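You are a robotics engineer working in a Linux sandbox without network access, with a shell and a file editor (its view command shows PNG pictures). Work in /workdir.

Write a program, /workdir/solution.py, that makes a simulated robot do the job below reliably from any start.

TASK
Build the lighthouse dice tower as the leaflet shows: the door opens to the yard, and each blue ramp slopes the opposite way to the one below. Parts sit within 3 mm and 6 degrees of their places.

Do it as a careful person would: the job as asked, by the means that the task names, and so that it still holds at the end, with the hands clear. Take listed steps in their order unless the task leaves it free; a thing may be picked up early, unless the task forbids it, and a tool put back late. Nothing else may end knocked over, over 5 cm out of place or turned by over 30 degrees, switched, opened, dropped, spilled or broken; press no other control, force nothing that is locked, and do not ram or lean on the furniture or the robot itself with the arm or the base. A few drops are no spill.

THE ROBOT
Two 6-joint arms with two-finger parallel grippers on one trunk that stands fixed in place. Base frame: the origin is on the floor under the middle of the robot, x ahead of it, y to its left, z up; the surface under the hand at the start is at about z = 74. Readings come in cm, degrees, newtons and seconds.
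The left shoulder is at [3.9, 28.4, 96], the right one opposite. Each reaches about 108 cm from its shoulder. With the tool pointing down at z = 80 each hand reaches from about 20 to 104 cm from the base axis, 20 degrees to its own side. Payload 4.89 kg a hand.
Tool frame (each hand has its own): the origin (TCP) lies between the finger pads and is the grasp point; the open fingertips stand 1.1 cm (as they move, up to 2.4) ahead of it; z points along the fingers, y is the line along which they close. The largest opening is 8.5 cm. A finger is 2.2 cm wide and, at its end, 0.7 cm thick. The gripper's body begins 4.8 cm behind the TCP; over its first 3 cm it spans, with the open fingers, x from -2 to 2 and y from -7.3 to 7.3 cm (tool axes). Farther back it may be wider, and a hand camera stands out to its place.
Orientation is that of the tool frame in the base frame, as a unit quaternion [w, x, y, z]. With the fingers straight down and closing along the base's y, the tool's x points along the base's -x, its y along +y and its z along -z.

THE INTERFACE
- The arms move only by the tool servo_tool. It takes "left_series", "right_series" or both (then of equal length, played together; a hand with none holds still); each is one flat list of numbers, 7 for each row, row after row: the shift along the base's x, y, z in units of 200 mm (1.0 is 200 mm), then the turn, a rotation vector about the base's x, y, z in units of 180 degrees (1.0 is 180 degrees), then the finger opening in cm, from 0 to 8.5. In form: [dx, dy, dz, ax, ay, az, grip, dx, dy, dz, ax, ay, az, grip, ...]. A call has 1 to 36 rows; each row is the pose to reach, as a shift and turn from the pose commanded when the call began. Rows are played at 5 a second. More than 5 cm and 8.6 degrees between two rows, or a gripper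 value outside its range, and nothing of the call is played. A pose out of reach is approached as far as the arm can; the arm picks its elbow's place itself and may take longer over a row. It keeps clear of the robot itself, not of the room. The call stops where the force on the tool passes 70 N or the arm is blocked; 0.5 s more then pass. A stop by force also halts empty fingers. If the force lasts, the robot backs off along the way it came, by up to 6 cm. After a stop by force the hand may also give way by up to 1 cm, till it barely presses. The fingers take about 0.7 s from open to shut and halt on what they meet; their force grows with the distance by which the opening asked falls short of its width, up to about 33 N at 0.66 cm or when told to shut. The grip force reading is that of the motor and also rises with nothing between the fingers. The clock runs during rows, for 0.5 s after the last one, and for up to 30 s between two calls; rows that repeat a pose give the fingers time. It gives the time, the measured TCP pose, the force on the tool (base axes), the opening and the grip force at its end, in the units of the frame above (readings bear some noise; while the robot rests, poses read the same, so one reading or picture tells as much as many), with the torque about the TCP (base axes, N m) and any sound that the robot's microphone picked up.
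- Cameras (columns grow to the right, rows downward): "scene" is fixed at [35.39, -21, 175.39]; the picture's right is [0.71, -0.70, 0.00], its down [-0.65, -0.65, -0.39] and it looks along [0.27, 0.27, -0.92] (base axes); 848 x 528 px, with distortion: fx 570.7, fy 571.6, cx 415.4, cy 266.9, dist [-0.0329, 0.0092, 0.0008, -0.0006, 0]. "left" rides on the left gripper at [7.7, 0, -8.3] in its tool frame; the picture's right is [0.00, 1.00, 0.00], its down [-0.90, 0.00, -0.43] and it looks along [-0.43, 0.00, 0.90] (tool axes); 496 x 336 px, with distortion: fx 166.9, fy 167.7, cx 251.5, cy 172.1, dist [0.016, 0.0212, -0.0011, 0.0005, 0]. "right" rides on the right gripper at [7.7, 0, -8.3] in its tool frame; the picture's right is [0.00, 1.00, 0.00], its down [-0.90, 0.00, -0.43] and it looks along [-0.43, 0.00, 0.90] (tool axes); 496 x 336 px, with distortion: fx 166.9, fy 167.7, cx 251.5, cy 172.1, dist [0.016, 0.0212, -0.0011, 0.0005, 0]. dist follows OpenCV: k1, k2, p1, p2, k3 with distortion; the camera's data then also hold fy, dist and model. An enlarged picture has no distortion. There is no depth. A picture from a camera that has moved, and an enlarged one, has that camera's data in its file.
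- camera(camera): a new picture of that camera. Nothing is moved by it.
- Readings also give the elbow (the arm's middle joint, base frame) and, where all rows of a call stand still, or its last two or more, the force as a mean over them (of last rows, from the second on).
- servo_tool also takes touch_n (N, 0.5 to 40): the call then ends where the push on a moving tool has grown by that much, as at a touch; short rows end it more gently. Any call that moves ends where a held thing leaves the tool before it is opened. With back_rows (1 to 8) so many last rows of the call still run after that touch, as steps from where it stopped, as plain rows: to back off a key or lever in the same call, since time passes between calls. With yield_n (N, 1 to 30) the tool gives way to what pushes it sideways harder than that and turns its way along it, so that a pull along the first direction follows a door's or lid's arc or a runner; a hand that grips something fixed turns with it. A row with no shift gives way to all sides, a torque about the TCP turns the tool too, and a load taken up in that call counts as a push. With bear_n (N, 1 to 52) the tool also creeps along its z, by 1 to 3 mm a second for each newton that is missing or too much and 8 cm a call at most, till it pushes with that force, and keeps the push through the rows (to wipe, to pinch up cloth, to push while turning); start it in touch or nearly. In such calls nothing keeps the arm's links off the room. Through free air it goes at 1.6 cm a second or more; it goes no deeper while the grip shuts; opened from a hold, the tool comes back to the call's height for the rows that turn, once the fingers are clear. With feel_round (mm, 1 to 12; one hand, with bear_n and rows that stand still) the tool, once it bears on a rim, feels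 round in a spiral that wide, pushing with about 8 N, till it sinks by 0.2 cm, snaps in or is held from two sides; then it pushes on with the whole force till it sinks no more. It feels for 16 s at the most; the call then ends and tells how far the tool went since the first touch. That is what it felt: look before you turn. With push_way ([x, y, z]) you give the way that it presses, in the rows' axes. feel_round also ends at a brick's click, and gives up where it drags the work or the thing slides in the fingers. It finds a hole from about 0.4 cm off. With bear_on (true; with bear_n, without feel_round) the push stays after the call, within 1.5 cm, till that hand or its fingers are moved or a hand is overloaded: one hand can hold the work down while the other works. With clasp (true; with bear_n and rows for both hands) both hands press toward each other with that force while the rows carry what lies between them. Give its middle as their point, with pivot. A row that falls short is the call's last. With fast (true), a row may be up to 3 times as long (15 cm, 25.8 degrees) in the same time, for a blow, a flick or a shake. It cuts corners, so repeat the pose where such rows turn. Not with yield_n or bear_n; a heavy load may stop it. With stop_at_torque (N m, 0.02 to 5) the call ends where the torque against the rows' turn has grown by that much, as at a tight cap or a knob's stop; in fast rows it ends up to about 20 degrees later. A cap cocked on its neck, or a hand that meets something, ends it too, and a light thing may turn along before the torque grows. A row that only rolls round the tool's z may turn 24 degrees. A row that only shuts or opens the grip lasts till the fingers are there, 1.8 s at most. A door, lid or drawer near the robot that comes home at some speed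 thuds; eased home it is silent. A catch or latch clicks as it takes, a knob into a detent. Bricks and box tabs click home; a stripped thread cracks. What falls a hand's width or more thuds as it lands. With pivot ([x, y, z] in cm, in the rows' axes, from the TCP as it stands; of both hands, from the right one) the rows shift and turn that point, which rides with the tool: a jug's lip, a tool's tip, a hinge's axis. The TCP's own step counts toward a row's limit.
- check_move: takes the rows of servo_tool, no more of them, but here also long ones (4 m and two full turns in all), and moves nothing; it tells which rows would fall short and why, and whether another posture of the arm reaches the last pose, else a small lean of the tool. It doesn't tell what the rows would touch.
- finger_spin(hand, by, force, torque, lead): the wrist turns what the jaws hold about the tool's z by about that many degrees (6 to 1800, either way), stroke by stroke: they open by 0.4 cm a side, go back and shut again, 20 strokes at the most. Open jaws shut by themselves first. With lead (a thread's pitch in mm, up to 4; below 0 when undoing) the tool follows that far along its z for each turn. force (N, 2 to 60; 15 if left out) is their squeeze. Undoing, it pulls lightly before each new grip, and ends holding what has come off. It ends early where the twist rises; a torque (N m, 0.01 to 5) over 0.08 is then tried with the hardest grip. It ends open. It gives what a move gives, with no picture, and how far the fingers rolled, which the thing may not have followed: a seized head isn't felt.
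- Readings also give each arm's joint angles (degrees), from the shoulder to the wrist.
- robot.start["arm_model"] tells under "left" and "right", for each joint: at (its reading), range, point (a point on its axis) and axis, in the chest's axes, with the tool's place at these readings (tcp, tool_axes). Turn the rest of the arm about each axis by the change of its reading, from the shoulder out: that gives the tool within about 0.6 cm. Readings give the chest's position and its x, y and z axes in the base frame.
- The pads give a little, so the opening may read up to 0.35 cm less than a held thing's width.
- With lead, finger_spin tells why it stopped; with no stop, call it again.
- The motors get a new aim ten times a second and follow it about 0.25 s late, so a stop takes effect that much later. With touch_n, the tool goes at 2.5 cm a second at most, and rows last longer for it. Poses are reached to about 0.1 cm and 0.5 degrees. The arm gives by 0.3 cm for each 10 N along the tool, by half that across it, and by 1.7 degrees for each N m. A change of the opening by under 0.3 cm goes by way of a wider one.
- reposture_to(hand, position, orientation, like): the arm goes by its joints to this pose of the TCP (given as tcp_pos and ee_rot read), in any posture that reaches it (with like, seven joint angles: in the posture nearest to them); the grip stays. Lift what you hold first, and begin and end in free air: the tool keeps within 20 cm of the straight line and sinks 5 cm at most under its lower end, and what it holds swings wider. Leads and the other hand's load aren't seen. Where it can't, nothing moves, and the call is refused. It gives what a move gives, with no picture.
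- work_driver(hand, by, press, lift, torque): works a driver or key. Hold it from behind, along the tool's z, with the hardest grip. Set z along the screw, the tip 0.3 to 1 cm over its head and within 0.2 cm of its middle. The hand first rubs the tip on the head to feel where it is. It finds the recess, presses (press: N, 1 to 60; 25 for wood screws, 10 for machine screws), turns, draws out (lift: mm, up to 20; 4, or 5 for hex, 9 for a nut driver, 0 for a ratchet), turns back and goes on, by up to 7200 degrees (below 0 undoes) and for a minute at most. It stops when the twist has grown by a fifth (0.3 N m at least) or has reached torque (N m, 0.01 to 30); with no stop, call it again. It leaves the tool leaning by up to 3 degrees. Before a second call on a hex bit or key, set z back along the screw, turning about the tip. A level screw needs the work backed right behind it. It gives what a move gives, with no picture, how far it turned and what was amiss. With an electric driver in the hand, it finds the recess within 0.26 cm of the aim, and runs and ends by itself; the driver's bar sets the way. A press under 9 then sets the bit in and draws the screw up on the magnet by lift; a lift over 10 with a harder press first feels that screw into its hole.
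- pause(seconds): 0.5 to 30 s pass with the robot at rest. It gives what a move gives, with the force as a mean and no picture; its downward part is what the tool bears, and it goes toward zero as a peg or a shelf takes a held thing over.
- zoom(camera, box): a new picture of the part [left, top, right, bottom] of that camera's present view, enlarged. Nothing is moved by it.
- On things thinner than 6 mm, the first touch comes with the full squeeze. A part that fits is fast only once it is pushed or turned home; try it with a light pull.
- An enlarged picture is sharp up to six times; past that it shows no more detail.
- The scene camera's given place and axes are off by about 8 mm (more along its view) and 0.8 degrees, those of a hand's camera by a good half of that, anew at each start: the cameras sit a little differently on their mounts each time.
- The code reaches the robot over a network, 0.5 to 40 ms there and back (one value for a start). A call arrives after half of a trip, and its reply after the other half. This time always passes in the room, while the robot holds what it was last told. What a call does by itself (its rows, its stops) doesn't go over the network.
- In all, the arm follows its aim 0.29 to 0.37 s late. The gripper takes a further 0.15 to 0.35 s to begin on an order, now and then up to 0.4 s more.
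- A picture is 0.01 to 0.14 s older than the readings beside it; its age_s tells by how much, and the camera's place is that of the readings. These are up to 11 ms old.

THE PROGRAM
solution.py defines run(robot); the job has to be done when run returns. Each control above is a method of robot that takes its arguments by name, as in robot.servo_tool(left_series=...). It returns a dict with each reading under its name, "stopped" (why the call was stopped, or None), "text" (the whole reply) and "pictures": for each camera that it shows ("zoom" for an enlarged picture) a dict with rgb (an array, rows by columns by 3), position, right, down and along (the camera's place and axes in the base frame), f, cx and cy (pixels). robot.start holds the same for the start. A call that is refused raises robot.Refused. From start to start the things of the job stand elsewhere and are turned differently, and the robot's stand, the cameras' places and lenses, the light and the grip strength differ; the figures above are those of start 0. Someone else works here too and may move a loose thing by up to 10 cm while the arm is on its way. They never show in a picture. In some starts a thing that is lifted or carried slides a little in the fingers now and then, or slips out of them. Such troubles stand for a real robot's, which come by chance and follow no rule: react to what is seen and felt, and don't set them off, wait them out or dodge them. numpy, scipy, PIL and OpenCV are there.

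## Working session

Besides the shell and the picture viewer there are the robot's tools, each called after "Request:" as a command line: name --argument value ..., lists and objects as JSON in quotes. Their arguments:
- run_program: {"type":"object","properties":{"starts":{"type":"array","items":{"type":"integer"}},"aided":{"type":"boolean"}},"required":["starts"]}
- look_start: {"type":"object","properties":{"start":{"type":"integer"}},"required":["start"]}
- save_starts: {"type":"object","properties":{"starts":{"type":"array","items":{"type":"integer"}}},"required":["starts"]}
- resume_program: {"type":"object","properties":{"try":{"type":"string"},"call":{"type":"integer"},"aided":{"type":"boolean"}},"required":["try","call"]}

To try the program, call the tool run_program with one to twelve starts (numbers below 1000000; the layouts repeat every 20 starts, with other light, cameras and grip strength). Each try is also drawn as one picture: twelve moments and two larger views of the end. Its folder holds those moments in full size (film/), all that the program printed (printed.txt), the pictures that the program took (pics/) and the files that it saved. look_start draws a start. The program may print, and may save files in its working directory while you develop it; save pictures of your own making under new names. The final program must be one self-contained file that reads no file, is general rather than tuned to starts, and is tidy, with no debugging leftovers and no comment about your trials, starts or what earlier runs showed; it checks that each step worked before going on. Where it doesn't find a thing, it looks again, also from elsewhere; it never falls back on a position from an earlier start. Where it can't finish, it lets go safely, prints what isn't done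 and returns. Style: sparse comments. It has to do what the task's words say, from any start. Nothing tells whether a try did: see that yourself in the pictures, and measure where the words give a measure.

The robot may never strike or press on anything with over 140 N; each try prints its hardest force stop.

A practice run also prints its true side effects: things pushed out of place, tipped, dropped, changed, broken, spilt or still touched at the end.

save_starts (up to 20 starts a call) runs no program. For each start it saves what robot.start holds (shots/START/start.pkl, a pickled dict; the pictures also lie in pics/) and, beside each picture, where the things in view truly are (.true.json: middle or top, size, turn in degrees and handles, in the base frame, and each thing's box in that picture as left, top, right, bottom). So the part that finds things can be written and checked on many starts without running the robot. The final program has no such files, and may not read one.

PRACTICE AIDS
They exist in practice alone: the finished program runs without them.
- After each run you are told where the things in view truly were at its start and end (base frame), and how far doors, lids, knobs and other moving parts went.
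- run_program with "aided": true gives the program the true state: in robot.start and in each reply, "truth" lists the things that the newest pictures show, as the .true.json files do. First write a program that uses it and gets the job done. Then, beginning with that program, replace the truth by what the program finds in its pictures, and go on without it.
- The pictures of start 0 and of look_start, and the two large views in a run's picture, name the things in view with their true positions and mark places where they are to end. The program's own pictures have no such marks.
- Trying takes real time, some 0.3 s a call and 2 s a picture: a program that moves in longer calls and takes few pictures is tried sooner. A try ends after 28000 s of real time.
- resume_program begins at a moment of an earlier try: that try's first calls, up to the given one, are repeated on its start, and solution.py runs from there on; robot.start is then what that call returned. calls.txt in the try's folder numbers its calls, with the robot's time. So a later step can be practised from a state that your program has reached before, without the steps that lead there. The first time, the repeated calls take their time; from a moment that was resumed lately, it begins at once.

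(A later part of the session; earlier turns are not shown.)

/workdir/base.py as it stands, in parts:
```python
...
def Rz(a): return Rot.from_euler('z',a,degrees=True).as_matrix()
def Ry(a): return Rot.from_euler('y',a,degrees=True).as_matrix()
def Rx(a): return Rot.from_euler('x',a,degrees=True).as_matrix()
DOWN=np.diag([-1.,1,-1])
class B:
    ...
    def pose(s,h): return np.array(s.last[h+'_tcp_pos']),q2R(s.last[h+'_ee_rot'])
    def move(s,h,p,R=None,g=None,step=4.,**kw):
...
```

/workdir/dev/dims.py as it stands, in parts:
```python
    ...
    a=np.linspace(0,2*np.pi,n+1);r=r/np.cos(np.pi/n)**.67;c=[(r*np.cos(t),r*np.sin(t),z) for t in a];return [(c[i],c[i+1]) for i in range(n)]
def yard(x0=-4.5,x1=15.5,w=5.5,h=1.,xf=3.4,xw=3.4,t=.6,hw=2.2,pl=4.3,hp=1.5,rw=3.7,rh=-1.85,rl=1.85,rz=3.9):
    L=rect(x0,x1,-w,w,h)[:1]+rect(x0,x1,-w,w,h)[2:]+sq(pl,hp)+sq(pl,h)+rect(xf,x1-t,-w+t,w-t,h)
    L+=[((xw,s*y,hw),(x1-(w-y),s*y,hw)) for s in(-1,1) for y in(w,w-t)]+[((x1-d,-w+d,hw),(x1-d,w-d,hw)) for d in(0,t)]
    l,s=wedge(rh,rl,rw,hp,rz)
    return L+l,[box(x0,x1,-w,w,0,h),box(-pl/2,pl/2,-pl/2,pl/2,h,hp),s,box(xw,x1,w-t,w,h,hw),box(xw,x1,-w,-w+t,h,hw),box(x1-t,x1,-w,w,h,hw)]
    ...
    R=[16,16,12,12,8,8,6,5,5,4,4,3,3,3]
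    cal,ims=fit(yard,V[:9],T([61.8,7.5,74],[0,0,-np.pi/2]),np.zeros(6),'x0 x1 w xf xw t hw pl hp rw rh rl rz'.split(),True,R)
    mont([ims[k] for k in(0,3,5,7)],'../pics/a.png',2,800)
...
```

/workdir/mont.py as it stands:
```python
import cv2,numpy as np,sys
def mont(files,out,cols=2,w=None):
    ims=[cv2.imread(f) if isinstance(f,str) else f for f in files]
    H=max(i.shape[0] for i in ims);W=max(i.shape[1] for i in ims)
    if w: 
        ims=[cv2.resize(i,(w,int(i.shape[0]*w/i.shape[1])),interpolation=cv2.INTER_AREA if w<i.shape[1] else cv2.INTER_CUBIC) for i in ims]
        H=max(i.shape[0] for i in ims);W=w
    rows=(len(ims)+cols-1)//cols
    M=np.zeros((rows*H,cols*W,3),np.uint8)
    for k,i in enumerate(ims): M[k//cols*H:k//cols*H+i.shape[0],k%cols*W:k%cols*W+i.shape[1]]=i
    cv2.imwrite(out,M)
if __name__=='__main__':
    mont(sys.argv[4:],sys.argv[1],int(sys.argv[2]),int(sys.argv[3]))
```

View /workdir/pics/a.png

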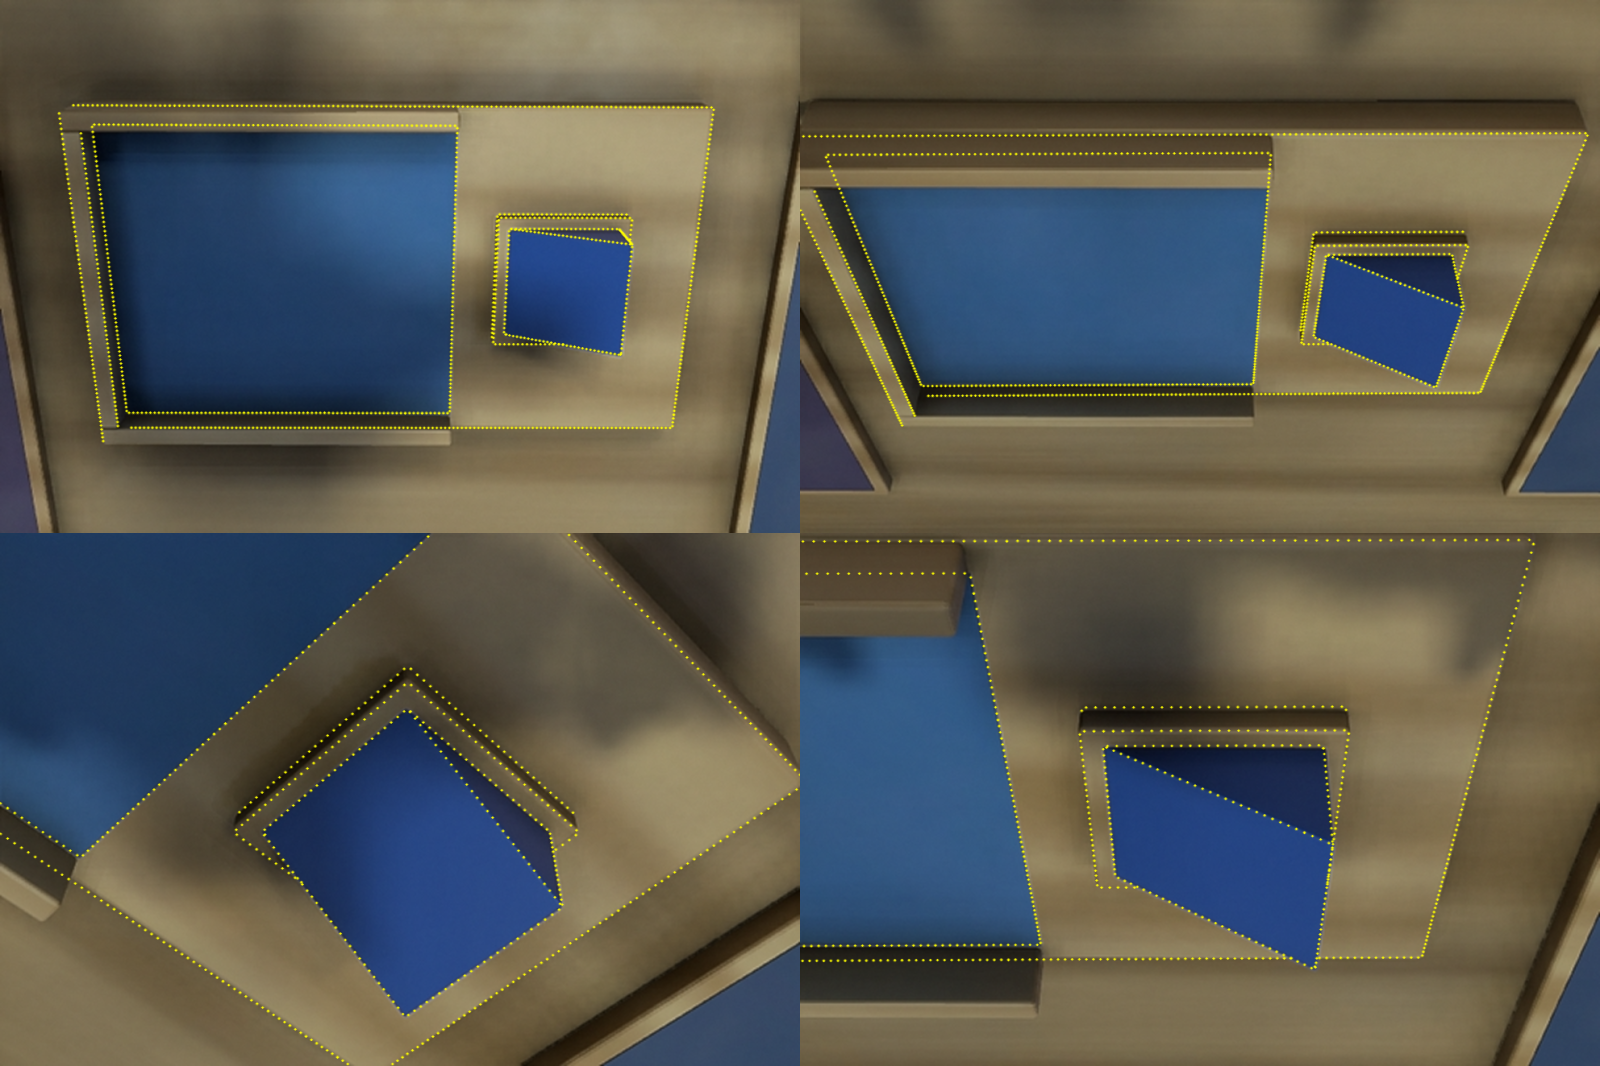

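```bash
cd /workdir/dev; sed -i 's/h=1.,xf=3.4,xw=3.4,t=.6,hw=2.2,pl=4.3,hp=1.5,rw=3.7,rh=-1.85,rl=1.85/h=1.4,xf=3.5,xw=3.5,t=.6,hw=2.7,pl=4.3,hp=1.9,rw=3.6,rh=-1.8,rl=1.8/; s/x0 x1 w xf xw t/x0 x1 w xf t/' dims.py; python3 dims.py; cd ..; cat base.py > solution.py; cat >> solution.py <<'EOF'
def run(robot):
    b=B(robot)
    b.move('left',[50,40,105])
    b.move('right',[62,7.5,95],DOWN)
    cum=np.array([62,7.5,95.])
    def raw(d,a=[0,0,0],n=1,**kw):
        nonlocal cum
        cum=cum+d
        b.last=robot.servo_tool(right_series=(list(np.array(d)/20)+list(np.array(a)/180)+[8.5])*n,**kw)
        p,R=b.pose('right')
        print(np.round(cum-[62,7.5,95],2),np.round(p-[62,7.5,95],2),np.round(Rot.from_matrix(R@DOWN.T).as_rotvec(degrees=True),2),b.last['clock'])
    for ax in(0,1):
        print('axis',ax)
        for k in [1]*10+[-1]*14+[1]*4:
            raw(np.eye(3)[ax]*k*.03)
    print('vertical')
    for k in range(4):
        raw([0,0,1]);raw([0,0,-1])
    print('touch')
    for k in range(2):
        raw([0,0,1],touch_n=3);raw([0,0,-1],touch_n=3)
    print('long')
    for k in range(3):
        raw([0,0,0],n=8)
    print('spiral')
    for k in range(8):
        d=np.array([.03,.02,0])*(1 if k<4 else -1)
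        rows=[]
        for i,r in enumerate([.25,.2,.15,.12,.09,.06,.03,0]):
            rows+=list((d+r*np.array([np.cos(i*2.1),np.sin(i*2.1),0]))/20)+[0,0,0,8.5]
        b.last=robot.servo_tool(right_series=rows);cum=cum+d
        p,R=b.pose('right')
        print(np.round(cum-[62,7.5,95],2),np.round(p-[62,7.5,95],2),np.round(Rot.from_matrix(R@DOWN.T).as_rotvec(degrees=True),2),b.last['clock'])
    print('same approach')
    for k in range(10):
        d=np.array([.03,.02,0])*(1 if k<5 else -1)
        rows=[]
        for r in [1,1,.5,0]:
            rows+=list((d+r*np.array([.3,.4,.5]))/20)+[0,0,0,8.5]
        b.last=robot.servo_tool(right_series=rows);cum=cum+d
        p,R=b.pose('right')
        print(np.round(cum-[62,7.5,95],2),np.round(p-[62,7.5,95],2),np.round(Rot.from_matrix(R@DOWN.T).as_rotvec(degrees=True),2),b.last['clock'])
EOF
```

```text
yard median res 0.26 cal [ 0.289 -0.409 -0.428] [-0.4   0.05 -0.34]
 pose [61.772  7.46  73.998] [-1.000e-02 -4.000e-01 -8.983e+01]
  {'x0': -4.418, 'x1': 15.443, 'w': 5.462, 'xf': 3.509, 't': 0.566, 'hw': 2.767, 'pl': 4.266, 'hp': 1.937, 'rw': 3.546, 'rh': -1.744, 'rl': 1.79, 'rz': 3.936}
deck median res 0.33 cal [ 0.289 -0.409 -0.428] [-0.4   0.05 -0.34]
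 pose [48.034  6.289 74.02 ] [ -0.28  -0.22 128.34]
  {'o': 5.758, 'a': 0.591, 'c': 1.79, 'l': 4.281, 'i': 3.6, 'rw': 3.581, 'rh': -1.758, 'rl': -0.07, 'r0': 0.567, 'rz': 3.334}
storey median res 0.25 cal [ 0.289 -0.409 -0.428] [-0.4   0.05 -0.34]
 pose [ 47.699 -16.088  74.111] [ 0.03 -0.12  0.57]
  {'o': 5.152, 'i': 4.393, 'h': 3.914}
gallery median res 0.26 cal [ 0.289 -0.409 -0.428] [-0.4   0.05 -0.34]
 pose [48.968 16.832 74.058] [ 1.9000e-01 -1.0000e-01 -1.3584e+02]
  {'o': 5.943, 'a': 0.559, 'b': 1.382, 'c': 2.298, 'ri': 5.399, 'i': 3.07}
lamp median res 0.27 cal [ 0.289 -0.409 -0.428] [-0.4   0.05 -0.34]
 pose [ 65.185 -14.551  74.967] [ 0.13 -0.13 -6.25]
  {'ro': 2.578, 'ri': 2.274, 'zc': 4.209, 'rb': 1.852, 'zb': 3.4, 'z0': 0.498}
green median res 0.26 cal [ 0.289 -0.409 -0.428] [-0.4   0.05 -0.34]
 pose [ 56.171 -31.875  75.034] [ 1.2000e-01  9.0000e-02 -1.4196e+02]
  {'o': 5.131, 'i': 4.396, 'h': 4.933, 'dw': 1.604, 'dh': 3.195}
```

Request:
run_program --starts '[16]'

```text
start 16: the program ran to its end; ended at 105 s after 91 calls; force stops 0; side effects: none; picture: runs/006_start16/film.png
truly, at the start (base frame, cm): green door storey middle [56.2, -31.8, 77.4], turned -142.0 degrees; ramp deck middle [48.0, 6.3, 75.6], turned 128.0 degrees; white storey middle [76.0, 29.7, 76.8], turned 99.0 degrees; ramp deck middle [58.8, -24.0, 76.5], turned -90.0 degrees; red storey middle [61.0, 34.0, 76.9], turned -23.0 degrees; ramp deck middle [70.6, -31.8, 76.5], turned 66.0 degrees; white storey middle [47.7, -16.0, 76.0], turned 0.0 degrees; black gallery middle [49.0, 16.9, 75.3], turned -136.0 degrees; yellow lamp room middle [65.2, -14.5, 77.5], turned -40.0 degrees; blue parts board middle [64.3, 28.0, 74.4], turned -90.0 degrees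; red t-shirt middle [69.0, 52.4, 77.6]; purple parts board middle [64.3, -24.0, 74.4], turned -90.0 degrees; white wash tub middle [69.8, 52.8, 76.2], turned 90.0 degrees; dice yard middle [61.8, 2.0, 75.9], turned -90.0 degrees; yellow t-shirt middle [70.6, -48.4, 77.6]
truly, at the end (base frame, cm): green door storey middle [56.2, -31.8, 77.4], turned -142.0 degrees; ramp deck middle [48.0, 6.3, 75.6], turned 128.0 degrees; white storey middle [76.0, 29.7, 76.8], turned 99.0 degrees; ramp deck middle [58.8, -24.0, 76.5], turned -90.0 degrees; red storey middle [61.0, 34.0, 76.9], turned -23.0 degrees; ramp deck middle [70.6, -31.8, 76.5], turned 66.0 degrees; white storey middle [47.7, -16.0, 76.0], turned 0.0 degrees; black gallery middle [49.0, 16.9, 75.3], turned -136.0 degrees; yellow lamp room middle [65.2, -14.5, 77.5], turned -40.0 degrees; dice yard middle [61.8, 2.0, 75.9], turned -90.0 degrees; blue parts board middle [64.3, 28.0, 74.4], turned -90.0 degrees; lighthouse leaflet middle [90.6, -1.7, 87.3], turned -88.0 degrees; red t-shirt middle [69.0, 52.4, 77.6]; purple parts board middle [64.3, -24.0, 74.4], turned -90.0 degrees; white wash tub middle [69.8, 52.8, 76.2], turned 90.0 degrees
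 [ 0.01  0.28 -0.07] [0. 0. 0.] 40.7
[0.   0.18 0.  ] [ 0.    0.17 -0.05] [0. 0. 0.] 41.6
[0.   0.15 0.  ] [-0.01  0.17 -0.06] [0. 0. 0.] 42.4
[0.   0.12 0.  ] [ 0.03  0.04 -0.05] [0. 0. 0.] 43.3
[0.   0.09 0.  ] [ 0.04  0.04 -0.05] [0. 0. 0.] 44.2
[0.   0.06 0.  ] [ 0.04  0.04 -0.05] [0. 0. 0.] 45.1
[0.   0.03 0.  ] [ 0.04  0.04 -0.05] [0. 0. 0.] 46.0
[0. 0. 0.] [ 0.   -0.03 -0.03] [0. 0. 0.] 46.9
[ 0.   -0.03  0.  ] [ 0.   -0.04 -0.04] [0. 0. 0.] 47.8
[ 0.   -0.06  0.  ] [ 0.   -0.04  0.02] [0. 0. 0.] 48.6
[ 0.   -0.09  0.  ] [ 0.   -0.04  0.02] [0. 0. 0.] 49.5
[ 0.   -0.12  0.  ] [ 0.01 -0.13  0.04] [0. 0. 0.] 50.4
[ 0.   -0.09  0.  ] [ 0.01 -0.13  0.03] [0. 0. 0.] 51.3
[ 0.   -0.06  0.  ] [ 0.01 -0.03 -0.02] [0. 0. 0.] 52.2
[ 0.   -0.03  0.  ] [ 0.01 -0.03 -0.01] [0. 0. 0.] 53.1
[0. 0. 0.] [ 0.01 -0.02 -0.01] [0. 0. 0.] 53.9
vertical
[0. 0. 1.] [ 0.03 -0.04  0.98] [0. 0. 0.] 54.8
[0. 0. 0.] [0.05 0.06 0.03] [0. 0. 0.] 55.7
[0. 0. 1.] [0.04 0.03 0.95] [0. 0. 0.] 56.6
[0. 0. 0.] [-0.03  0.02  0.  ] [0. 0. 0.] 57.5
[0. 0. 1.] [-0.04 -0.02  0.96] [0. 0. 0.] 58.4
[0. 0. 0.] [ 0.   -0.03 -0.03] [0. 0. 0.] 59.2
[0. 0. 1.] [-0.03 -0.04  0.97] [0. 0. 0.] 60.1
[0. 0. 0.] [-0.01 -0.02 -0.03] [0. 0. 0.] 61.0
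touch
[0. 0. 1.] [-0.02 -0.01  0.99] [0. 0. 0.] 62.1
[0. 0. 0.] [0.01 0.01 0.02] [0. 0. 0.] 63.2
[0. 0. 1.] [-0.02  0.    1.01] [0. 0. 0.] 64.3
[0. 0. 0.] [-0.01  0.    0.03] [0. 0. 0.] 65.4
long
[0. 0. 0.] [-0.02  0.    0.03] [0. 0. 0.] 67.7
[0. 0. 0.] [-0.02  0.    0.03] [0. 0. 0.] 69.9
[0. 0. 0.] [-0.02  0.    0.03] [0. 0. 0.] 72.2
spiral
[0.03 0.02 0.  ] [ 0.05 -0.04  0.02] [0. 0. 0.] 74.5
[0.06 0.04 0.  ] [0.12 0.05 0.01] [0. 0. 0.] 76.8
[0.09 0.06 0.  ] [0.13 0.03 0.02] [0. 0. 0.] 79.1
[0.12 0.08 0.  ] [ 0.16  0.08 -0.03] [0. 0. 0.] 81.3
[0.09 0.06 0.  ] [0.16 0.08 0.  ] [0. 0. 0.] 83.7
[0.06 0.04 0.  ] [0.1  0.04 0.02] [0. 0. 0.] 85.9
[0.03 0.02 0.  ] [0.04 0.01 0.01] [0. 0. 0.] 88.2
[0. 0. 0.] [-0.02 -0.02 -0.03] [0. 0. 0.] 90.5
same approach
[0.03 0.02 0.  ] [ 0.09  0.05 -0.03] [0. 0. 0.] 92.0
[0.06 0.04 0.  ] [0.1  0.03 0.  ] [0. 0. 0.] 93.5
[0.09 0.06 0.  ] [ 0.1   0.04 -0.04] [0. 0. 0.] 95.0
[0.12 0.08 0.  ] [ 0.2   0.08 -0.03] [0. 0. 0.] 96.4
[0.15 0.1  0.  ] [0.16 0.07 0.01] [0. 0. 0.] 97.9
[0.12 0.08 0.  ] [ 0.18  0.08 -0.04] [0. 0. 0.] 99.4
[0.09 0.06 0.  ] [ 0.15  0.06 -0.01] [0. 0. 0.] 100.9
[0.06 0.04 0.  ] [0.12 0.02 0.06] [0. 0. 0.] 102.4
[0.03 0.02 0.  ] [ 0.03 -0.02  0.02] [0. 0. 0.] 103.9
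[0. 0. 0.] [ 0.02 -0.01 -0.02] [0. 0. 0.] 105.3
```

```bash
cd /workdir; D=$(ls -d runs/*| tail -1); head -50 $D/printed.txt | cut -c1-100
```

```text
move left [ 50  40 105] [50.05, 39.93, 104.91] [0.001, 0.0, 1.0, -0.001] None [-0.6, 0.5, -0.4] 8.52
move right [62.   7.5 95. ] [62.05, 7.54, 94.95] [0.0, 0.0, 1.0, 0.0] None [1.1, -1.0, -0.1] 8.5 [] 
axis 0
[0.03 0.   0.  ] [ 0.06  0.01 -0.04] [0. 0. 0.] 5.3
[0.06 0.   0.  ] [ 0.06  0.01 -0.05] [0. 0. 0.] 6.2
[0.09 0.   0.  ] [ 0.1  -0.01  0.03] [0. 0. 0.] 7.1
[0.12 0.   0.  ] [0.08 0.01 0.04] [0. 0. 0.] 8.0
[0.15 0.   0.  ] [0.09 0.   0.03] [0. 0. 0.] 8.8
[0.18 0.   0.  ] [ 0.21 -0.02  0.03] [0. 0. 0.] 9.7
[0.21 0.   0.  ] [ 0.21 -0.02  0.03] [0. 0. 0.] 10.6
[0.24 0.   0.  ] [ 0.21 -0.02  0.03] [0. 0. 0.] 11.5
[0.27 0.   0.  ] [ 0.29  0.03 -0.05] [0. 0. 0.] 12.4
[0.3 0.  0. ] [ 0.29  0.02 -0.04] [0. 0. 0.] 13.3
[0.27 0.   0.  ] [ 0.29  0.02 -0.04] [0. 0. 0.] 14.2
[0.24 0.   0.  ] [ 0.29  0.02 -0.04] [0. 0. 0.] 15.0
[0.21 0.   0.  ] [ 0.29  0.02 -0.04] [0. 0. 0.] 15.9
[0.18 0.   0.  ] [ 0.2   0.06 -0.04] [0. 0. 0.] 16.8
[0.15 0.   0.  ] [ 0.2   0.06 -0.04] [0. 0. 0.] 17.7
[0.12 0.   0.  ] [ 0.2   0.06 -0.04] [0. 0. 0.] 18.6
[0.09 0.   0.  ] [ 0.2   0.06 -0.04] [0. 0. 0.] 19.4
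[0.06 0.   0.  ] [ 0.07 -0.02 -0.01] [0. 0. 0.] 20.3
[0.03 0.   0.  ] [ 0.07 -0.02 -0.03] [0. 0. 0.] 21.2
[0. 0. 0.] [ 0.07 -0.02 -0.02] [0. 0. 0.] 22.1
[-0.03  0.    0.  ] [-0.01  0.01 -0.05] [0. 0. 0.] 23.0
[-0.06  0.    0.  ] [ 0.   -0.01 -0.07] [0. 0. 0.] 23.9
[-0.09  0.    0.  ] [ 0.   -0.01 -0.07] [0. 0. 0.] 24.8
[-0.12  0.    0.  ] [-0.1   0.04 -0.03] [0. 0. 0.] 25.6
[-0.09  0.    0.  ] [-0.09  0.04 -0.04] [0. 0. 0.] 26.5
[-0.06  0.    0.  ] [ 0.    0.   -0.05] [0. 0. 0.] 27.4
[-0.03  0.    0.  ] [ 0.    0.   -0.05] [0. 0. 0.] 28.3
[0. 0. 0.] [ 0.    0.   -0.04] [0. 0. 0.] 29.2
axis 1
[0.   0.03 0.  ] [ 0.    0.   -0.05] [0. 0. 0.] 30.1
[0.   0.06 0.  ] [ 0.    0.   -0.05] [0. 0. 0.] 30.9
[0.   0.09 0.  ] [0.02 0.1  0.04] [0. 0. 0.] 31.8
[0.   0.12 0.  ] [0.02 0.1  0.04] [0. 0. 0.] 32.7
[0.   0.15 0.  ] [ 0.04  0.07 -0.06] [0. 0. 0.] 33.6
[0.   0.18 0.  ] [ 0.03  0.18 -0.06] [0. 0. 0.] 34.5
[0.   0.21 0.  ] [ 0.03  0.19 -0.05] [0. 0. 0.] 35.4
[0.   0.24 0.  ] [ 0.03  0.19 -0.05] [0. 0. 0.] 36.2
[0.   0.27 0.  ] [ 0.    0.3  -0.07] [0. 0. 0.] 37.1
[0.  0.3 0. ] [ 0.01  0.28 -0.07] [0. 0. 0.] 38.0
[0.   0.27 0.  ] [ 0.01  0.28 -0.07] [0. 0. 0.] 38.9
[0.   0.24 0.  ] [ 0.01  0.28 -0.07] [0. 0. 0.] 39.8
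[0.   0.21 0.  ] [ 0.01  0.28 -0.07] [0. 0. 0.] 40.7
[0.   0.18 0.  ] [ 0.    0.17 -0.05] [0. 0. 0.] 41.6
[0.   0.15 0.  ] [-0.01  0.17 -0.06] [0. 0. 0.] 42.4
[0.   0.12 0.  ] [ 0.03  0.04 -0.05] [0. 0. 0.] 43.3
[0.   0.09 0.  ] [ 0.04  0.04 -0.05] [0. 0. 0.] 44.2
[0.   0.06 0.  ] [ 0.04  0.04 -0.05] [0. 0. 0.] 45.1
```

```bash
cd /workdir; cat >> base.py <<'EOF'
    def both(s,pl,pr):
        ser={}
        n=int(max(np.linalg.norm(np.array(p)-s.pose(h)[0]) for h,p in(('left',pl),('right',pr)))/4.5)+1
        for h,p in(('left',pl),('right',pr)):
            d=np.array(p)-s.pose(h)[0]
            ser[h+'_series']=[float(x) for i in list(range(1,n+1))+[n] for x in list(d*i/n/20)+[0,0,0,8.5]]
        s.last=s.r.servo_tool(**ser)
    def shot(s,h,P,w,tag=None):
        d=np.array(P)-(s.pose(h)[0]+s.pose(h)[1]@np.array([7.7,0,-8.3]))
        u=s.pose(h)[1].T@d
        z=u@[-0.43,0,0.903];x=251.5+166.9*u[1]/z;y=172.1+167.7*(u@[-0.903,0,-0.43])/z
        r=166.9*w/z/2
        o=s.r.zoom(camera=h,box=[int(x-r*1.476),int(y-r),int(x+r*1.476),int(y+r)])
        s.__dict__.setdefault('shots',[]).append(dict(tag=tag,hand=h,pic=o['pictures']['zoom'],tcp=s.pose(h),truth=o.get('truth')))
        return o
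    def view(s,h,P,yaw,lean,off,dist,w,roll=0,tag=None):
        R=Rz(yaw)@Ry(-lean)@Rx(roll)@DOWN
        ray=R@np.array([-np.sin(np.radians(off)),0,np.cos(np.radians(off))])
        p=np.array(P)-ray*dist-R@np.array([7.7,0,-8.3])
        s.move(h,p,R)
        s.shot(h,P,w,tag)
EOF
cat base.py > solution.py; cat >> solution.py <<'EOF'
def run(robot):
    b=B(robot)
    for x,ax in((42,45),(58,66),(74,87)):
        b.both([x,24,112],[x,-22,112])
        b.shot('left',[ax,24,75],34);b.shot('right',[ax,-22,75],34)
    b.move('left',[50,40,112])
    b.move('right',[62,7.5,95],DOWN)
    O=np.array([62,7.5,95]);cum=np.zeros(3)
    def path(pts,tag,**kw):
        nonlocal cum
        rows=[float(x) for p in pts for x in list((np.array(p)-cum)/20)+[0,0,0,8.5]]
        cum=np.array(pts[-1],float)
        b.last=robot.servo_tool(right_series=rows,**kw)
        p,R=b.pose('right')
        print(tag,np.round(cum,2),np.round(p-O-cum,2),np.round(Rot.from_matrix(R@DOWN.T).as_rotvec(degrees=True),2),b.last['clock'])
        return p-O-cum
    rng=np.random.default_rng(0)
    for n,kw in((2,{}),(2,dict(touch_n=3)),(8,dict(touch_n=3)),(16,{})):
        print('n',n,kw)
        for k in range(5):
            t=np.r_[rng.uniform(-.3,.3,2),0];o=np.array([.3,.5,.6])
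            path([t+o],'  pre')
            path([t+o*(1-(i+1)/n) for i in range(n)],'in  ',**kw)
            m=max(1,n//2)
            path([t-[0,0,.2*(i+1)/m] for i in range(m)],'down',**kw)
EOF
```

```text
(no output)
```

Request:
run_program --starts '[117,104]' --aided true

```text
start 117: the program ran to its end; ended at 93 s after 71 calls; force stops 0; side effects: none; picture: runs/007_start117/film.png
truly, at the start (base frame, cm): green door storey middle [82.8, -6.4, 76.5], turned -90.0 degrees; ramp deck middle [94.5, 27.5, 75.6], turned -49.0 degrees; white storey middle [78.5, 29.3, 76.9], turned 61.0 degrees; ramp deck middle [79.6, -19.2, 76.5], turned -128.0 degrees; red storey middle [66.8, 26.8, 76.9], turned -15.0 degrees; ramp deck middle [98.0, -32.5, 75.6], turned 5.0 degrees; white storey middle [68.8, -37.8, 76.9], turned -90.0 degrees; black gallery middle [82.2, 8.6, 75.9], turned -170.0 degrees; yellow lamp room middle [67.2, -18.0, 77.5], turned 77.0 degrees; blue parts board middle [74.3, 23.0, 74.4], turned -90.0 degrees; purple parts board middle [74.3, -29.0, 74.4], turned -90.0 degrees; yellow t-shirt middle [80.6, -53.4, 77.6]; dice yard middle [71.8, -3.0, 75.9], turned -90.0 degrees; red t-shirt middle [79.0, 47.4, 77.6]; blue wash tub middle [79.8, -53.8, 76.2], turned 90.0 degrees; white wash tub middle [79.8, 47.8, 76.2], turned 90.0 degrees
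truly, at the end (base frame, cm): green door storey middle [82.8, -6.4, 76.5], turned -90.0 degrees; ramp deck middle [94.5, 27.5, 75.6], turned -49.0 degrees; white storey middle [78.5, 29.3, 76.9], turned 61.0 degrees; ramp deck middle [79.6, -19.2, 76.5], turned -128.0 degrees; red storey middle [66.8, 26.8, 76.9], turned -15.0 degrees; ramp deck middle [98.0, -32.5, 75.6], turned 5.0 degrees; white storey middle [68.8, -37.8, 76.9], turned -90.0 degrees; black gallery middle [82.2, 8.6, 75.9], turned -170.0 degrees; yellow lamp room middle [67.2, -18.0, 77.5], turned 77.0 degrees; dice yard middle [71.8, -3.0, 75.9], turned -90.0 degrees; blue parts board middle [74.3, 23.0, 74.4], turned -90.0 degrees; lighthouse leaflet middle [101.1, -0.5, 87.3], turned -88.0 degrees; purple parts board middle [74.3, -29.0, 74.4], turned -90.0 degrees
0.01] [0. 0. 0.] 27.5
in   [ 0.21 -0.28  0.  ] [ 0.13 -0.    0.11] [0. 0. 0.] 28.5
down [ 0.21 -0.28 -0.2 ] [ 0.12 -0.01  0.07] [0. 0. 0.] 29.3
  pre [0.44 0.31 0.6 ] [ 0.07 -0.09  0.03] [0. 0. 0.] 30.1
in   [ 0.14 -0.19  0.  ] [0.07 0.   0.12] [0. 0. 0.] 31.1
down [ 0.14 -0.19 -0.2 ] [ 0.07 -0.02  0.11] [0. 0. 0.] 31.9
  pre [0.52 0.52 0.6 ] [ 0.08 -0.06  0.06] [0. 0. 0.] 32.8
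in   [0.22 0.02 0.  ] [ 0.07 -0.05  0.1 ] [0. 0. 0.] 33.8
down [ 0.22  0.02 -0.2 ] [ 0.07 -0.07  0.09] [0. 0. 0.] 34.6
  pre [0.18 0.45 0.6 ] [ 0.11 -0.06  0.04] [0. 0. 0.] 35.4
in   [-0.12 -0.05  0.  ] [ 0.12 -0.01  0.15] [0. 0. 0.] 36.4
down [-0.12 -0.05 -0.2 ] [ 0.13 -0.    0.13] [0. 0. 0.] 37.2
n 8 {'touch_n': 3}
  pre [0.02 0.27 0.6 ] [ 0.08 -0.11  0.07] [0. 0. 0.] 38.0
in   [-0.28 -0.23  0.  ] [ 0.09 -0.07  0.1 ] [0. 0. 0.] 40.2
down [-0.28 -0.23 -0.2 ] [ 0.1  -0.04  0.09] [0. 0. 0.] 41.6
  pre [0.4  0.59 0.6 ] [ 0.06 -0.06 -0.  ] [0. 0. 0.] 42.4
in   [0.1  0.09 0.  ] [ 0.06 -0.08  0.03] [0. 0. 0.] 44.6
down [ 0.1   0.09 -0.2 ] [ 0.06 -0.06  0.13] [0. 0. 0.] 46.0
  pre [0.37 0.43 0.6 ] [ 0.11 -0.05  0.09] [0. 0. 0.] 46.8
in   [ 0.07 -0.07  0.  ] [0.1  0.01 0.03] [0. 0. 0.] 49.0
down [ 0.07 -0.07 -0.2 ] [ 0.1  -0.07  0.05] [0. 0. 0.] 50.4
  pre [0.6  0.79 0.6 ] [ 0.1  -0.04  0.15] [0. 0. 0.] 51.2
in   [0.3  0.29 0.  ] [ 0.09 -0.03  0.06] [0. 0. 0.] 53.4
down [ 0.3   0.29 -0.2 ] [ 0.09 -0.01  0.08] [0. 0. 0.] 54.8
  pre [0.41 0.59 0.6 ] [0.18 0.03 0.06] [0. 0. 0.] 55.6
in   [0.11 0.09 0.  ] [ 0.15 -0.11  0.08] [0. 0. 0.] 57.8
down [ 0.11  0.09 -0.2 ] [ 0.16 -0.1   0.07] [0. 0. 0.] 59.2
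n 16 {}
  pre [0.41 0.43 0.6 ] [ 0.14 -0.1   0.11] [0. 0. 0.] 60.0
in   [ 0.11 -0.07  0.  ] [ 0.09 -0.08  0.06] [0. 0. 0.] 63.8
down [ 0.11 -0.07 -0.2 ] [0.03 0.03 0.05] [0. 0. 0.] 66.0
  pre [0.08 0.63 0.6 ] [ 0.04 -0.03  0.03] [0. 0. 0.] 66.8
in   [-0.22  0.13  0.  ] [ 0.11 -0.03  0.14] [0. 0. 0.] 70.7
down [-0.22  0.13 -0.2 ] [ 0.09 -0.05  0.14] [0. 0. 0.] 72.9
  pre [0.32 0.39 0.6 ] [ 0.05 -0.07  0.11] [0. 0. 0.] 73.7
in   [ 0.02 -0.11  0.  ] [ 0.08 -0.08  0.15] [0. 0. 0.] 77.5
down [ 0.02 -0.11 -0.2 ] [ 0.17 -0.08  0.11] [0. 0. 0.] 79.7
  pre [0.29 0.73 0.6 ] [ 0.08 -0.05  0.07] [0. 0. 0.] 80.5
in   [-0.01  0.23  0.  ] [ 0.1  -0.03  0.01] [0. 0. 0.] 84.3
down [-0.01  0.23 -0.2 ] [ 0.1  -0.07  0.09] [0. 0. 0.] 86.5
  pre [0.56 0.41 0.6 ] [ 0.17 -0.07  0.06] [0. 0. 0.] 87.3
in   [ 0.26 -0.09  0.  ] [ 0.06 -0.    0.03] [0. 0. 0.] 91.1
down [ 0.26 -0.09 -0.2 ] [ 0.05 -0.08  0.02] [0. 0. 0.] 93.3

start 104: the program ran to its end; ended at 94 s after 71 calls; force stops 0; side effects: none; picture: runs/007_start104/film.png
truly, at the start (base frame, cm): green door storey middle [53.8, -13.9, 77.4], turned -109.0 degrees; ramp deck middle [73.1, 3.0, 75.6], turned 158.0 degrees; white storey middle [70.3, 19.8, 76.9], turned 177.0 degrees; ramp deck middle [60.8, -22.3, 76.5], turned 110.0 degrees; red storey middle [62.2, 27.3, 76.9], turned 104.0 degrees; ramp deck middle [75.9, -29.9, 76.4], turned -110.0 degrees; white storey middle [54.2, -30.2, 76.9], turned -3.0 degrees; black gallery middle [77.6, 36.1, 75.8], turned -80.0 degrees; yellow lamp room middle [72.0, -16.3, 77.5], turned -56.0 degrees; yellow t-shirt middle [70.6, -48.4, 77.6]; purple parts board middle [64.3, -24.0, 74.4], turned -90.0 degrees; blue wash tub middle [69.8, -48.8, 76.2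], turned 90.0 degrees; blue parts board middle [64.3, 28.0, 74.4], turned -90.0 degrees; dice yard middle [61.8, 2.0, 75.9], turned -90.0 degrees; red t-shirt middle [69.0, 52.4, 77.6]; white wash tub middle [69.8, 52.8, 76.2], turned 90.0 degrees
truly, at the end (base frame, cm): green door storey middle [53.8, -13.9, 77.4], turned -109.0 degrees; ramp deck middle [73.1, 3.0, 75.6], turned 158.0 degrees; white storey middle [70.3, 19.8, 76.9], turned 177.0 degrees; ramp deck middle [60.8, -22.3, 76.5], turned 110.0 degrees; red storey middle [62.2, 27.3, 76.9], turned 104.0 degrees; ramp deck middle [75.9, -29.9, 76.4], turned -110.0 degrees; white storey middle [54.2, -30.2, 76.9], turned -3.0 degrees; black gallery middle [77.6, 36.1, 75.8], turned -80.0 degrees; yellow lamp room middle [72.0, -16.3, 77.5], turned -56.0 degrees; dice yard middle [61.8, 2.0, 75.9], turned -90.0 degrees; blue parts board middle [64.3, 28.0, 74.4], turned -90.0 degrees; lighthouse leaflet middle [89.7, 7.0, 87.3], turned -87.0 degrees; purple parts board middle [64.3, -24.0, 74.4], turned -90.0 degrees; red t-shirt middle [69.0, 52.4, 77.6]; white wash tub middle [69.8, 52.8, 76.2], turned 90.0 degrees
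.28  0.  ] [-0.17  0.13 -0.04] [0. 0. 0.] 28.9
down [ 0.21 -0.28 -0.2 ] [-0.1   0.19 -0.09] [0. 0. 0.] 29.7
  pre [0.44 0.31 0.6 ] [-0.1   0.13 -0.03] [0. 0. 0.] 30.5
in   [ 0.14 -0.19  0.  ] [-0.12  0.16 -0.02] [0. 0. 0.] 31.5
down [ 0.14 -0.19 -0.2 ] [-0.1   0.15  0.01] [0. 0. 0.] 32.4
  pre [0.52 0.52 0.6 ] [-0.15  0.09 -0.04] [0. 0. 0.] 33.2
in   [0.22 0.02 0.  ] [-0.15  0.14 -0.05] [0. 0. 0.] 34.2
down [ 0.22  0.02 -0.2 ] [-0.14  0.15 -0.04] [0. 0. 0.] 35.0
  pre [0.18 0.45 0.6 ] [-0.17  0.15 -0.08] [0.   0.   0.11] 35.8
in   [-0.12 -0.05  0.  ] [-0.17  0.21 -0.05] [0. 0. 0.] 36.8
down [-0.12 -0.05 -0.2 ] [-0.18  0.2  -0.08] [0. 0. 0.] 37.6
n 8 {'touch_n': 3}
  pre [0.02 0.27 0.6 ] [-0.14  0.14 -0.1 ] [0. 0. 0.] 38.5
in   [-0.28 -0.23  0.  ] [-0.17  0.17 -0.06] [0. 0. 0.] 40.7
down [-0.28 -0.23 -0.2 ] [-0.17  0.19 -0.06] [0. 0. 0.] 42.1
  pre [0.4  0.59 0.6 ] [-0.16  0.13 -0.08] [-0.11  0.    0.  ] 42.9
in   [0.1  0.09 0.  ] [-0.13  0.16 -0.03] [0. 0. 0.] 45.1
down [ 0.1   0.09 -0.2 ] [-0.14  0.19 -0.02] [0. 0. 0.] 46.5
  pre [0.37 0.43 0.6 ] [-0.19  0.14 -0.05] [0. 0. 0.] 47.4
in   [ 0.07 -0.07  0.  ] [-0.04  0.15 -0.07] [0. 0. 0.] 49.6
down [ 0.07 -0.07 -0.2 ] [-0.16  0.19 -0.07] [0. 0. 0.] 51.0
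  pre [0.6  0.79 0.6 ] [-0.11  0.15 -0.1 ] [0. 0. 0.] 51.8
in   [0.3  0.29 0.  ] [-0.09  0.19 -0.08] [0. 0. 0.] 54.0
down [ 0.3   0.29 -0.2 ] [-0.11  0.19 -0.07] [0. 0. 0.] 55.5
  pre [0.41 0.59 0.6 ] [-0.16  0.17 -0.08] [0. 0. 0.] 56.3
in   [0.11 0.09 0.  ] [-0.15  0.24 -0.02] [0. 0. 0.] 58.5
down [ 0.11  0.09 -0.2 ] [-0.11  0.14 -0.02] [0. 0. 0.] 59.9
n 16 {}
  pre [0.41 0.43 0.6 ] [-0.12  0.14 -0.16] [0. 0. 0.] 60.7
in   [ 0.11 -0.07  0.  ] [-0.1   0.18 -0.06] [0. 0. 0.] 64.5
down [ 0.11 -0.07 -0.2 ] [-0.11  0.16 -0.09] [0. 0. 0.] 66.8
  pre [0.08 0.63 0.6 ] [-0.17  0.12 -0.07] [0. 0. 0.] 67.6
in   [-0.22  0.13  0.  ] [-0.15  0.17 -0.05] [0. 0. 0.] 71.4
down [-0.22  0.13 -0.2 ] [-0.17  0.14 -0.06] [0. 0. 0.] 73.6
  pre [0.32 0.39 0.6 ] [-0.19  0.13 -0.11] [0. 0. 0.] 74.4
in   [ 0.02 -0.11  0.  ] [-0.12  0.11  0.02] [0. 0. 0.] 78.2
down [ 0.02 -0.11 -0.2 ] [-0.13  0.12 -0.03] [0. 0. 0.] 80.5
  pre [0.29 0.73 0.6 ] [-0.21  0.08 -0.08] [-0.11  0.    0.  ] 81.3
in   [-0.01  0.23  0.  ] [-0.14  0.14 -0.09] [0. 0. 0.] 85.1
down [-0.01  0.23 -0.2 ] [-0.16  0.14 -0.11] [0. 0. 0.] 87.3
  pre [0.56 0.41 0.6 ] [-0.17  0.11 -0.07] [0. 0. 0.] 88.1
in   [ 0.26 -0.09  0.  ] [-0.14  0.16 -0.08] [0. 0. 0.] 91.9
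down [ 0.26 -0.09 -0.2 ] [-0.13  0.17 -0.11] [0. 0. 0.] 94.2
```

```bash
cd /workdir; for D in $(ls -d runs/*| tail -2); do grep -v -e pre -e move $D/printed.txt | cut -c1-100 > /tmp/$(basename $D).txt; done; paste $(for D in $(ls -d runs/*| tail -2); do echo /tmp/$(basename $D).txt; done); python3 mont.py pics/a.png 4 460 $(ls runs/*117/pics/*zoom.png runs/*104/pics/*zoom.png)
```

```text
n 2 {}	n 2 {}
in   [ 0.08 -0.14  0.  ] [-0.02  0.18  0.02] [0. 0. 0.] 13.0	in   [ 0.08 -0.14  0.  ] [ 0.16 -0.19  0.07] [0. 0. 0.] 12.9
down [ 0.08 -0.14 -0.2 ] [-0.06  0.16 -0.07] [0. 0. 0.] 13.8	down [ 0.08 -0.14 -0.2 ] [ 0.15 -0.2   0.07] [0. 0. 0.] 13.7
in   [-0.28 -0.29  0.  ] [-0.1   0.18 -0.08] [0. 0. 0.] 15.6	in   [-0.28 -0.29  0.  ] [ 0.19 -0.07  0.14] [0. 0. 0.] 15.5
down [-0.28 -0.29 -0.2 ] [-0.08  0.2  -0.07] [0. 0. 0.] 16.5	down [-0.28 -0.29 -0.2 ] [ 0.19 -0.05  0.1 ] [0. 0. 0.] 16.3
in   [0.19 0.25 0.  ] [-0.17  0.18 -0.07] [0. 0. 0.] 18.3	in   [0.19 0.25 0.  ] [ 0.1  -0.07  0.04] [0. 0. 0.] 18.1
down [ 0.19  0.25 -0.2 ] [-0.15  0.19 -0.05] [0. 0. 0.] 19.1	down [ 0.19  0.25 -0.2 ] [ 0.12 -0.07  0.15] [0. 0. 0.] 18.9
in   [0.06 0.14 0.  ] [-0.15  0.1  -0.04] [0. 0. 0.] 20.9	in   [0.06 0.14 0.  ] [ 0.12 -0.05  0.04] [0. 0. 0.] 20.7
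down [ 0.06  0.14 -0.2 ] [-0.14  0.07 -0.05] [0. 0. 0.] 21.8	down [ 0.06  0.14 -0.2 ] [ 0.12 -0.06  0.01] [0. 0. 0.] 21.5
in   [0.03 0.26 0.  ] [-0.09  0.16 -0.05] [0. 0. 0.] 23.6	in   [0.03 0.26 0.  ] [ 0.07 -0.09  0.04] [0. 0. 0.] 23.3
down [ 0.03  0.26 -0.2 ] [-0.08  0.16 -0.08] [0. 0. 0.] 24.4	down [ 0.03  0.26 -0.2 ] [ 0.06 -0.06 -0.07] [0. 0. 0.] 24.1
n 2 {'touch_n': 3}	n 2 {'touch_n': 3}
in   [ 0.19 -0.3   0.  ] [-0.06  0.17 -0.03] [0. 0. 0.] 26.2	in   [ 0.19 -0.3   0.  ] [ 0.16 -0.13  0.09] [0. 0. 0.] 25.9
down [ 0.19 -0.3  -0.2 ] [-0.15  0.1  -0.04] [0. 0. 0.] 27.1	down [ 0.19 -0.3  -0.2 ] [ 0.14 -0.09  0.07] [0. 0. 0.] 26.7
in   [ 0.21 -0.28  0.  ] [-0.17  0.13 -0.04] [0. 0. 0.] 28.9	in   [ 0.21 -0.28  0.  ] [ 0.13 -0.    0.11] [0. 0. 0.] 28.5
down [ 0.21 -0.28 -0.2 ] [-0.1   0.19 -0.09] [0. 0. 0.] 29.7	down [ 0.21 -0.28 -0.2 ] [ 0.12 -0.01  0.07] [0. 0. 0.] 29.3
in   [ 0.14 -0.19  0.  ] [-0.12  0.16 -0.02] [0. 0. 0.] 31.5	in   [ 0.14 -0.19  0.  ] [0.07 0.   0.12] [0. 0. 0.] 31.1
down [ 0.14 -0.19 -0.2 ] [-0.1   0.15  0.01] [0. 0. 0.] 32.4	down [ 0.14 -0.19 -0.2 ] [ 0.07 -0.02  0.11] [0. 0. 0.] 31.9
in   [0.22 0.02 0.  ] [-0.15  0.14 -0.05] [0. 0. 0.] 34.2	in   [0.22 0.02 0.  ] [ 0.07 -0.05  0.1 ] [0. 0. 0.] 33.8
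down [ 0.22  0.02 -0.2 ] [-0.14  0.15 -0.04] [0. 0. 0.] 35.0	down [ 0.22  0.02 -0.2 ] [ 0.07 -0.07  0.09] [0. 0. 0.] 34.6
in   [-0.12 -0.05  0.  ] [-0.17  0.21 -0.05] [0. 0. 0.] 36.8	in   [-0.12 -0.05  0.  ] [ 0.12 -0.01  0.15] [0. 0. 0.] 36.4
down [-0.12 -0.05 -0.2 ] [-0.18  0.2  -0.08] [0. 0. 0.] 37.6	down [-0.12 -0.05 -0.2 ] [ 0.13 -0.    0.13] [0. 0. 0.] 37.2
n 8 {'touch_n': 3}	n 8 {'touch_n': 3}
in   [-0.28 -0.23  0.  ] [-0.17  0.17 -0.06] [0. 0. 0.] 40.7	in   [-0.28 -0.23  0.  ] [ 0.09 -0.07  0.1 ] [0. 0. 0.] 40.2
down [-0.28 -0.23 -0.2 ] [-0.17  0.19 -0.06] [0. 0. 0.] 42.1	down [-0.28 -0.23 -0.2 ] [ 0.1  -0.04  0.09] [0. 0. 0.] 41.6
in   [0.1  0.09 0.  ] [-0.13  0.16 -0.03] [0. 0. 0.] 45.1	in   [0.1  0.09 0.  ] [ 0.06 -0.08  0.03] [0. 0. 0.] 44.6
down [ 0.1   0.09 -0.2 ] [-0.14  0.19 -0.02] [0. 0. 0.] 46.5	down [ 0.1   0.09 -0.2 ] [ 0.06 -0.06  0.13] [0. 0. 0.] 46.0
in   [ 0.07 -0.07  0.  ] [-0.04  0.15 -0.07] [0. 0. 0.] 49.6	in   [ 0.07 -0.07  0.  ] [0.1  0.01 0.03] [0. 0. 0.] 49.0
down [ 0.07 -0.07 -0.2 ] [-0.16  0.19 -0.07] [0. 0. 0.] 51.0	down [ 0.07 -0.07 -0.2 ] [ 0.1  -0.07  0.05] [0. 0. 0.] 50.4
in   [0.3  0.29 0.  ] [-0.09  0.19 -0.08] [0. 0. 0.] 54.0	in   [0.3  0.29 0.  ] [ 0.09 -0.03  0.06] [0. 0. 0.] 53.4
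down [ 0.3   0.29 -0.2 ] [-0.11  0.19 -0.07] [0. 0. 0.] 55.5	down [ 0.3   0.29 -0.2 ] [ 0.09 -0.01  0.08] [0. 0. 0.] 54.8
in   [0.11 0.09 0.  ] [-0.15  0.24 -0.02] [0. 0. 0.] 58.5	in   [0.11 0.09 0.  ] [ 0.15 -0.11  0.08] [0. 0. 0.] 57.8
down [ 0.11  0.09 -0.2 ] [-0.11  0.14 -0.02] [0. 0. 0.] 59.9	down [ 0.11  0.09 -0.2 ] [ 0.16 -0.1   0.07] [0. 0. 0.] 59.2
n 16 {}	n 16 {}
in   [ 0.11 -0.07  0.  ] [-0.1   0.18 -0.06] [0. 0. 0.] 64.5	in   [ 0.11 -0.07  0.  ] [ 0.09 -0.08  0.06] [0. 0. 0.] 63.8
down [ 0.11 -0.07 -0.2 ] [-0.11  0.16 -0.09] [0. 0. 0.] 66.8	down [ 0.11 -0.07 -0.2 ] [0.03 0.03 0.05] [0. 0. 0.] 66.0
in   [-0.22  0.13  0.  ] [-0.15  0.17 -0.05] [0. 0. 0.] 71.4	in   [-0.22  0.13  0.  ] [ 0.11 -0.03  0.14] [0. 0. 0.] 70.7
down [-0.22  0.13 -0.2 ] [-0.17  0.14 -0.06] [0. 0. 0.] 73.6	down [-0.22  0.13 -0.2 ] [ 0.09 -0.05  0.14] [0. 0. 0.] 72.9
in   [ 0.02 -0.11  0.  ] [-0.12  0.11  0.02] [0. 0. 0.] 78.2	in   [ 0.02 -0.11  0.  ] [ 0.08 -0.08  0.15] [0. 0. 0.] 77.5
down [ 0.02 -0.11 -0.2 ] [-0.13  0.12 -0.03] [0. 0. 0.] 80.5	down [ 0.02 -0.11 -0.2 ] [ 0.17 -0.08  0.11] [0. 0. 0.] 79.7
in   [-0.01  0.23  0.  ] [-0.14  0.14 -0.09] [0. 0. 0.] 85.1	in   [-0.01  0.23  0.  ] [ 0.1  -0.03  0.01] [0. 0. 0.] 84.3
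down [-0.01  0.23 -0.2 ] [-0.16  0.14 -0.11] [0. 0. 0.] 87.3	down [-0.01  0.23 -0.2 ] [ 0.1  -0.07  0.09] [0. 0. 0.] 86.5
in   [ 0.26 -0.09  0.  ] [-0.14  0.16 -0.08] [0. 0. 0.] 91.9	in   [ 0.26 -0.09  0.  ] [ 0.06 -0.    0.03] [0. 0. 0.] 91.1
down [ 0.26 -0.09 -0.2 ] [-0.13  0.17 -0.11] [0. 0. 0.] 94.2	down [ 0.26 -0.09 -0.2 ] [ 0.05 -0.08  0.02] [0. 0. 0.] 93.3
```

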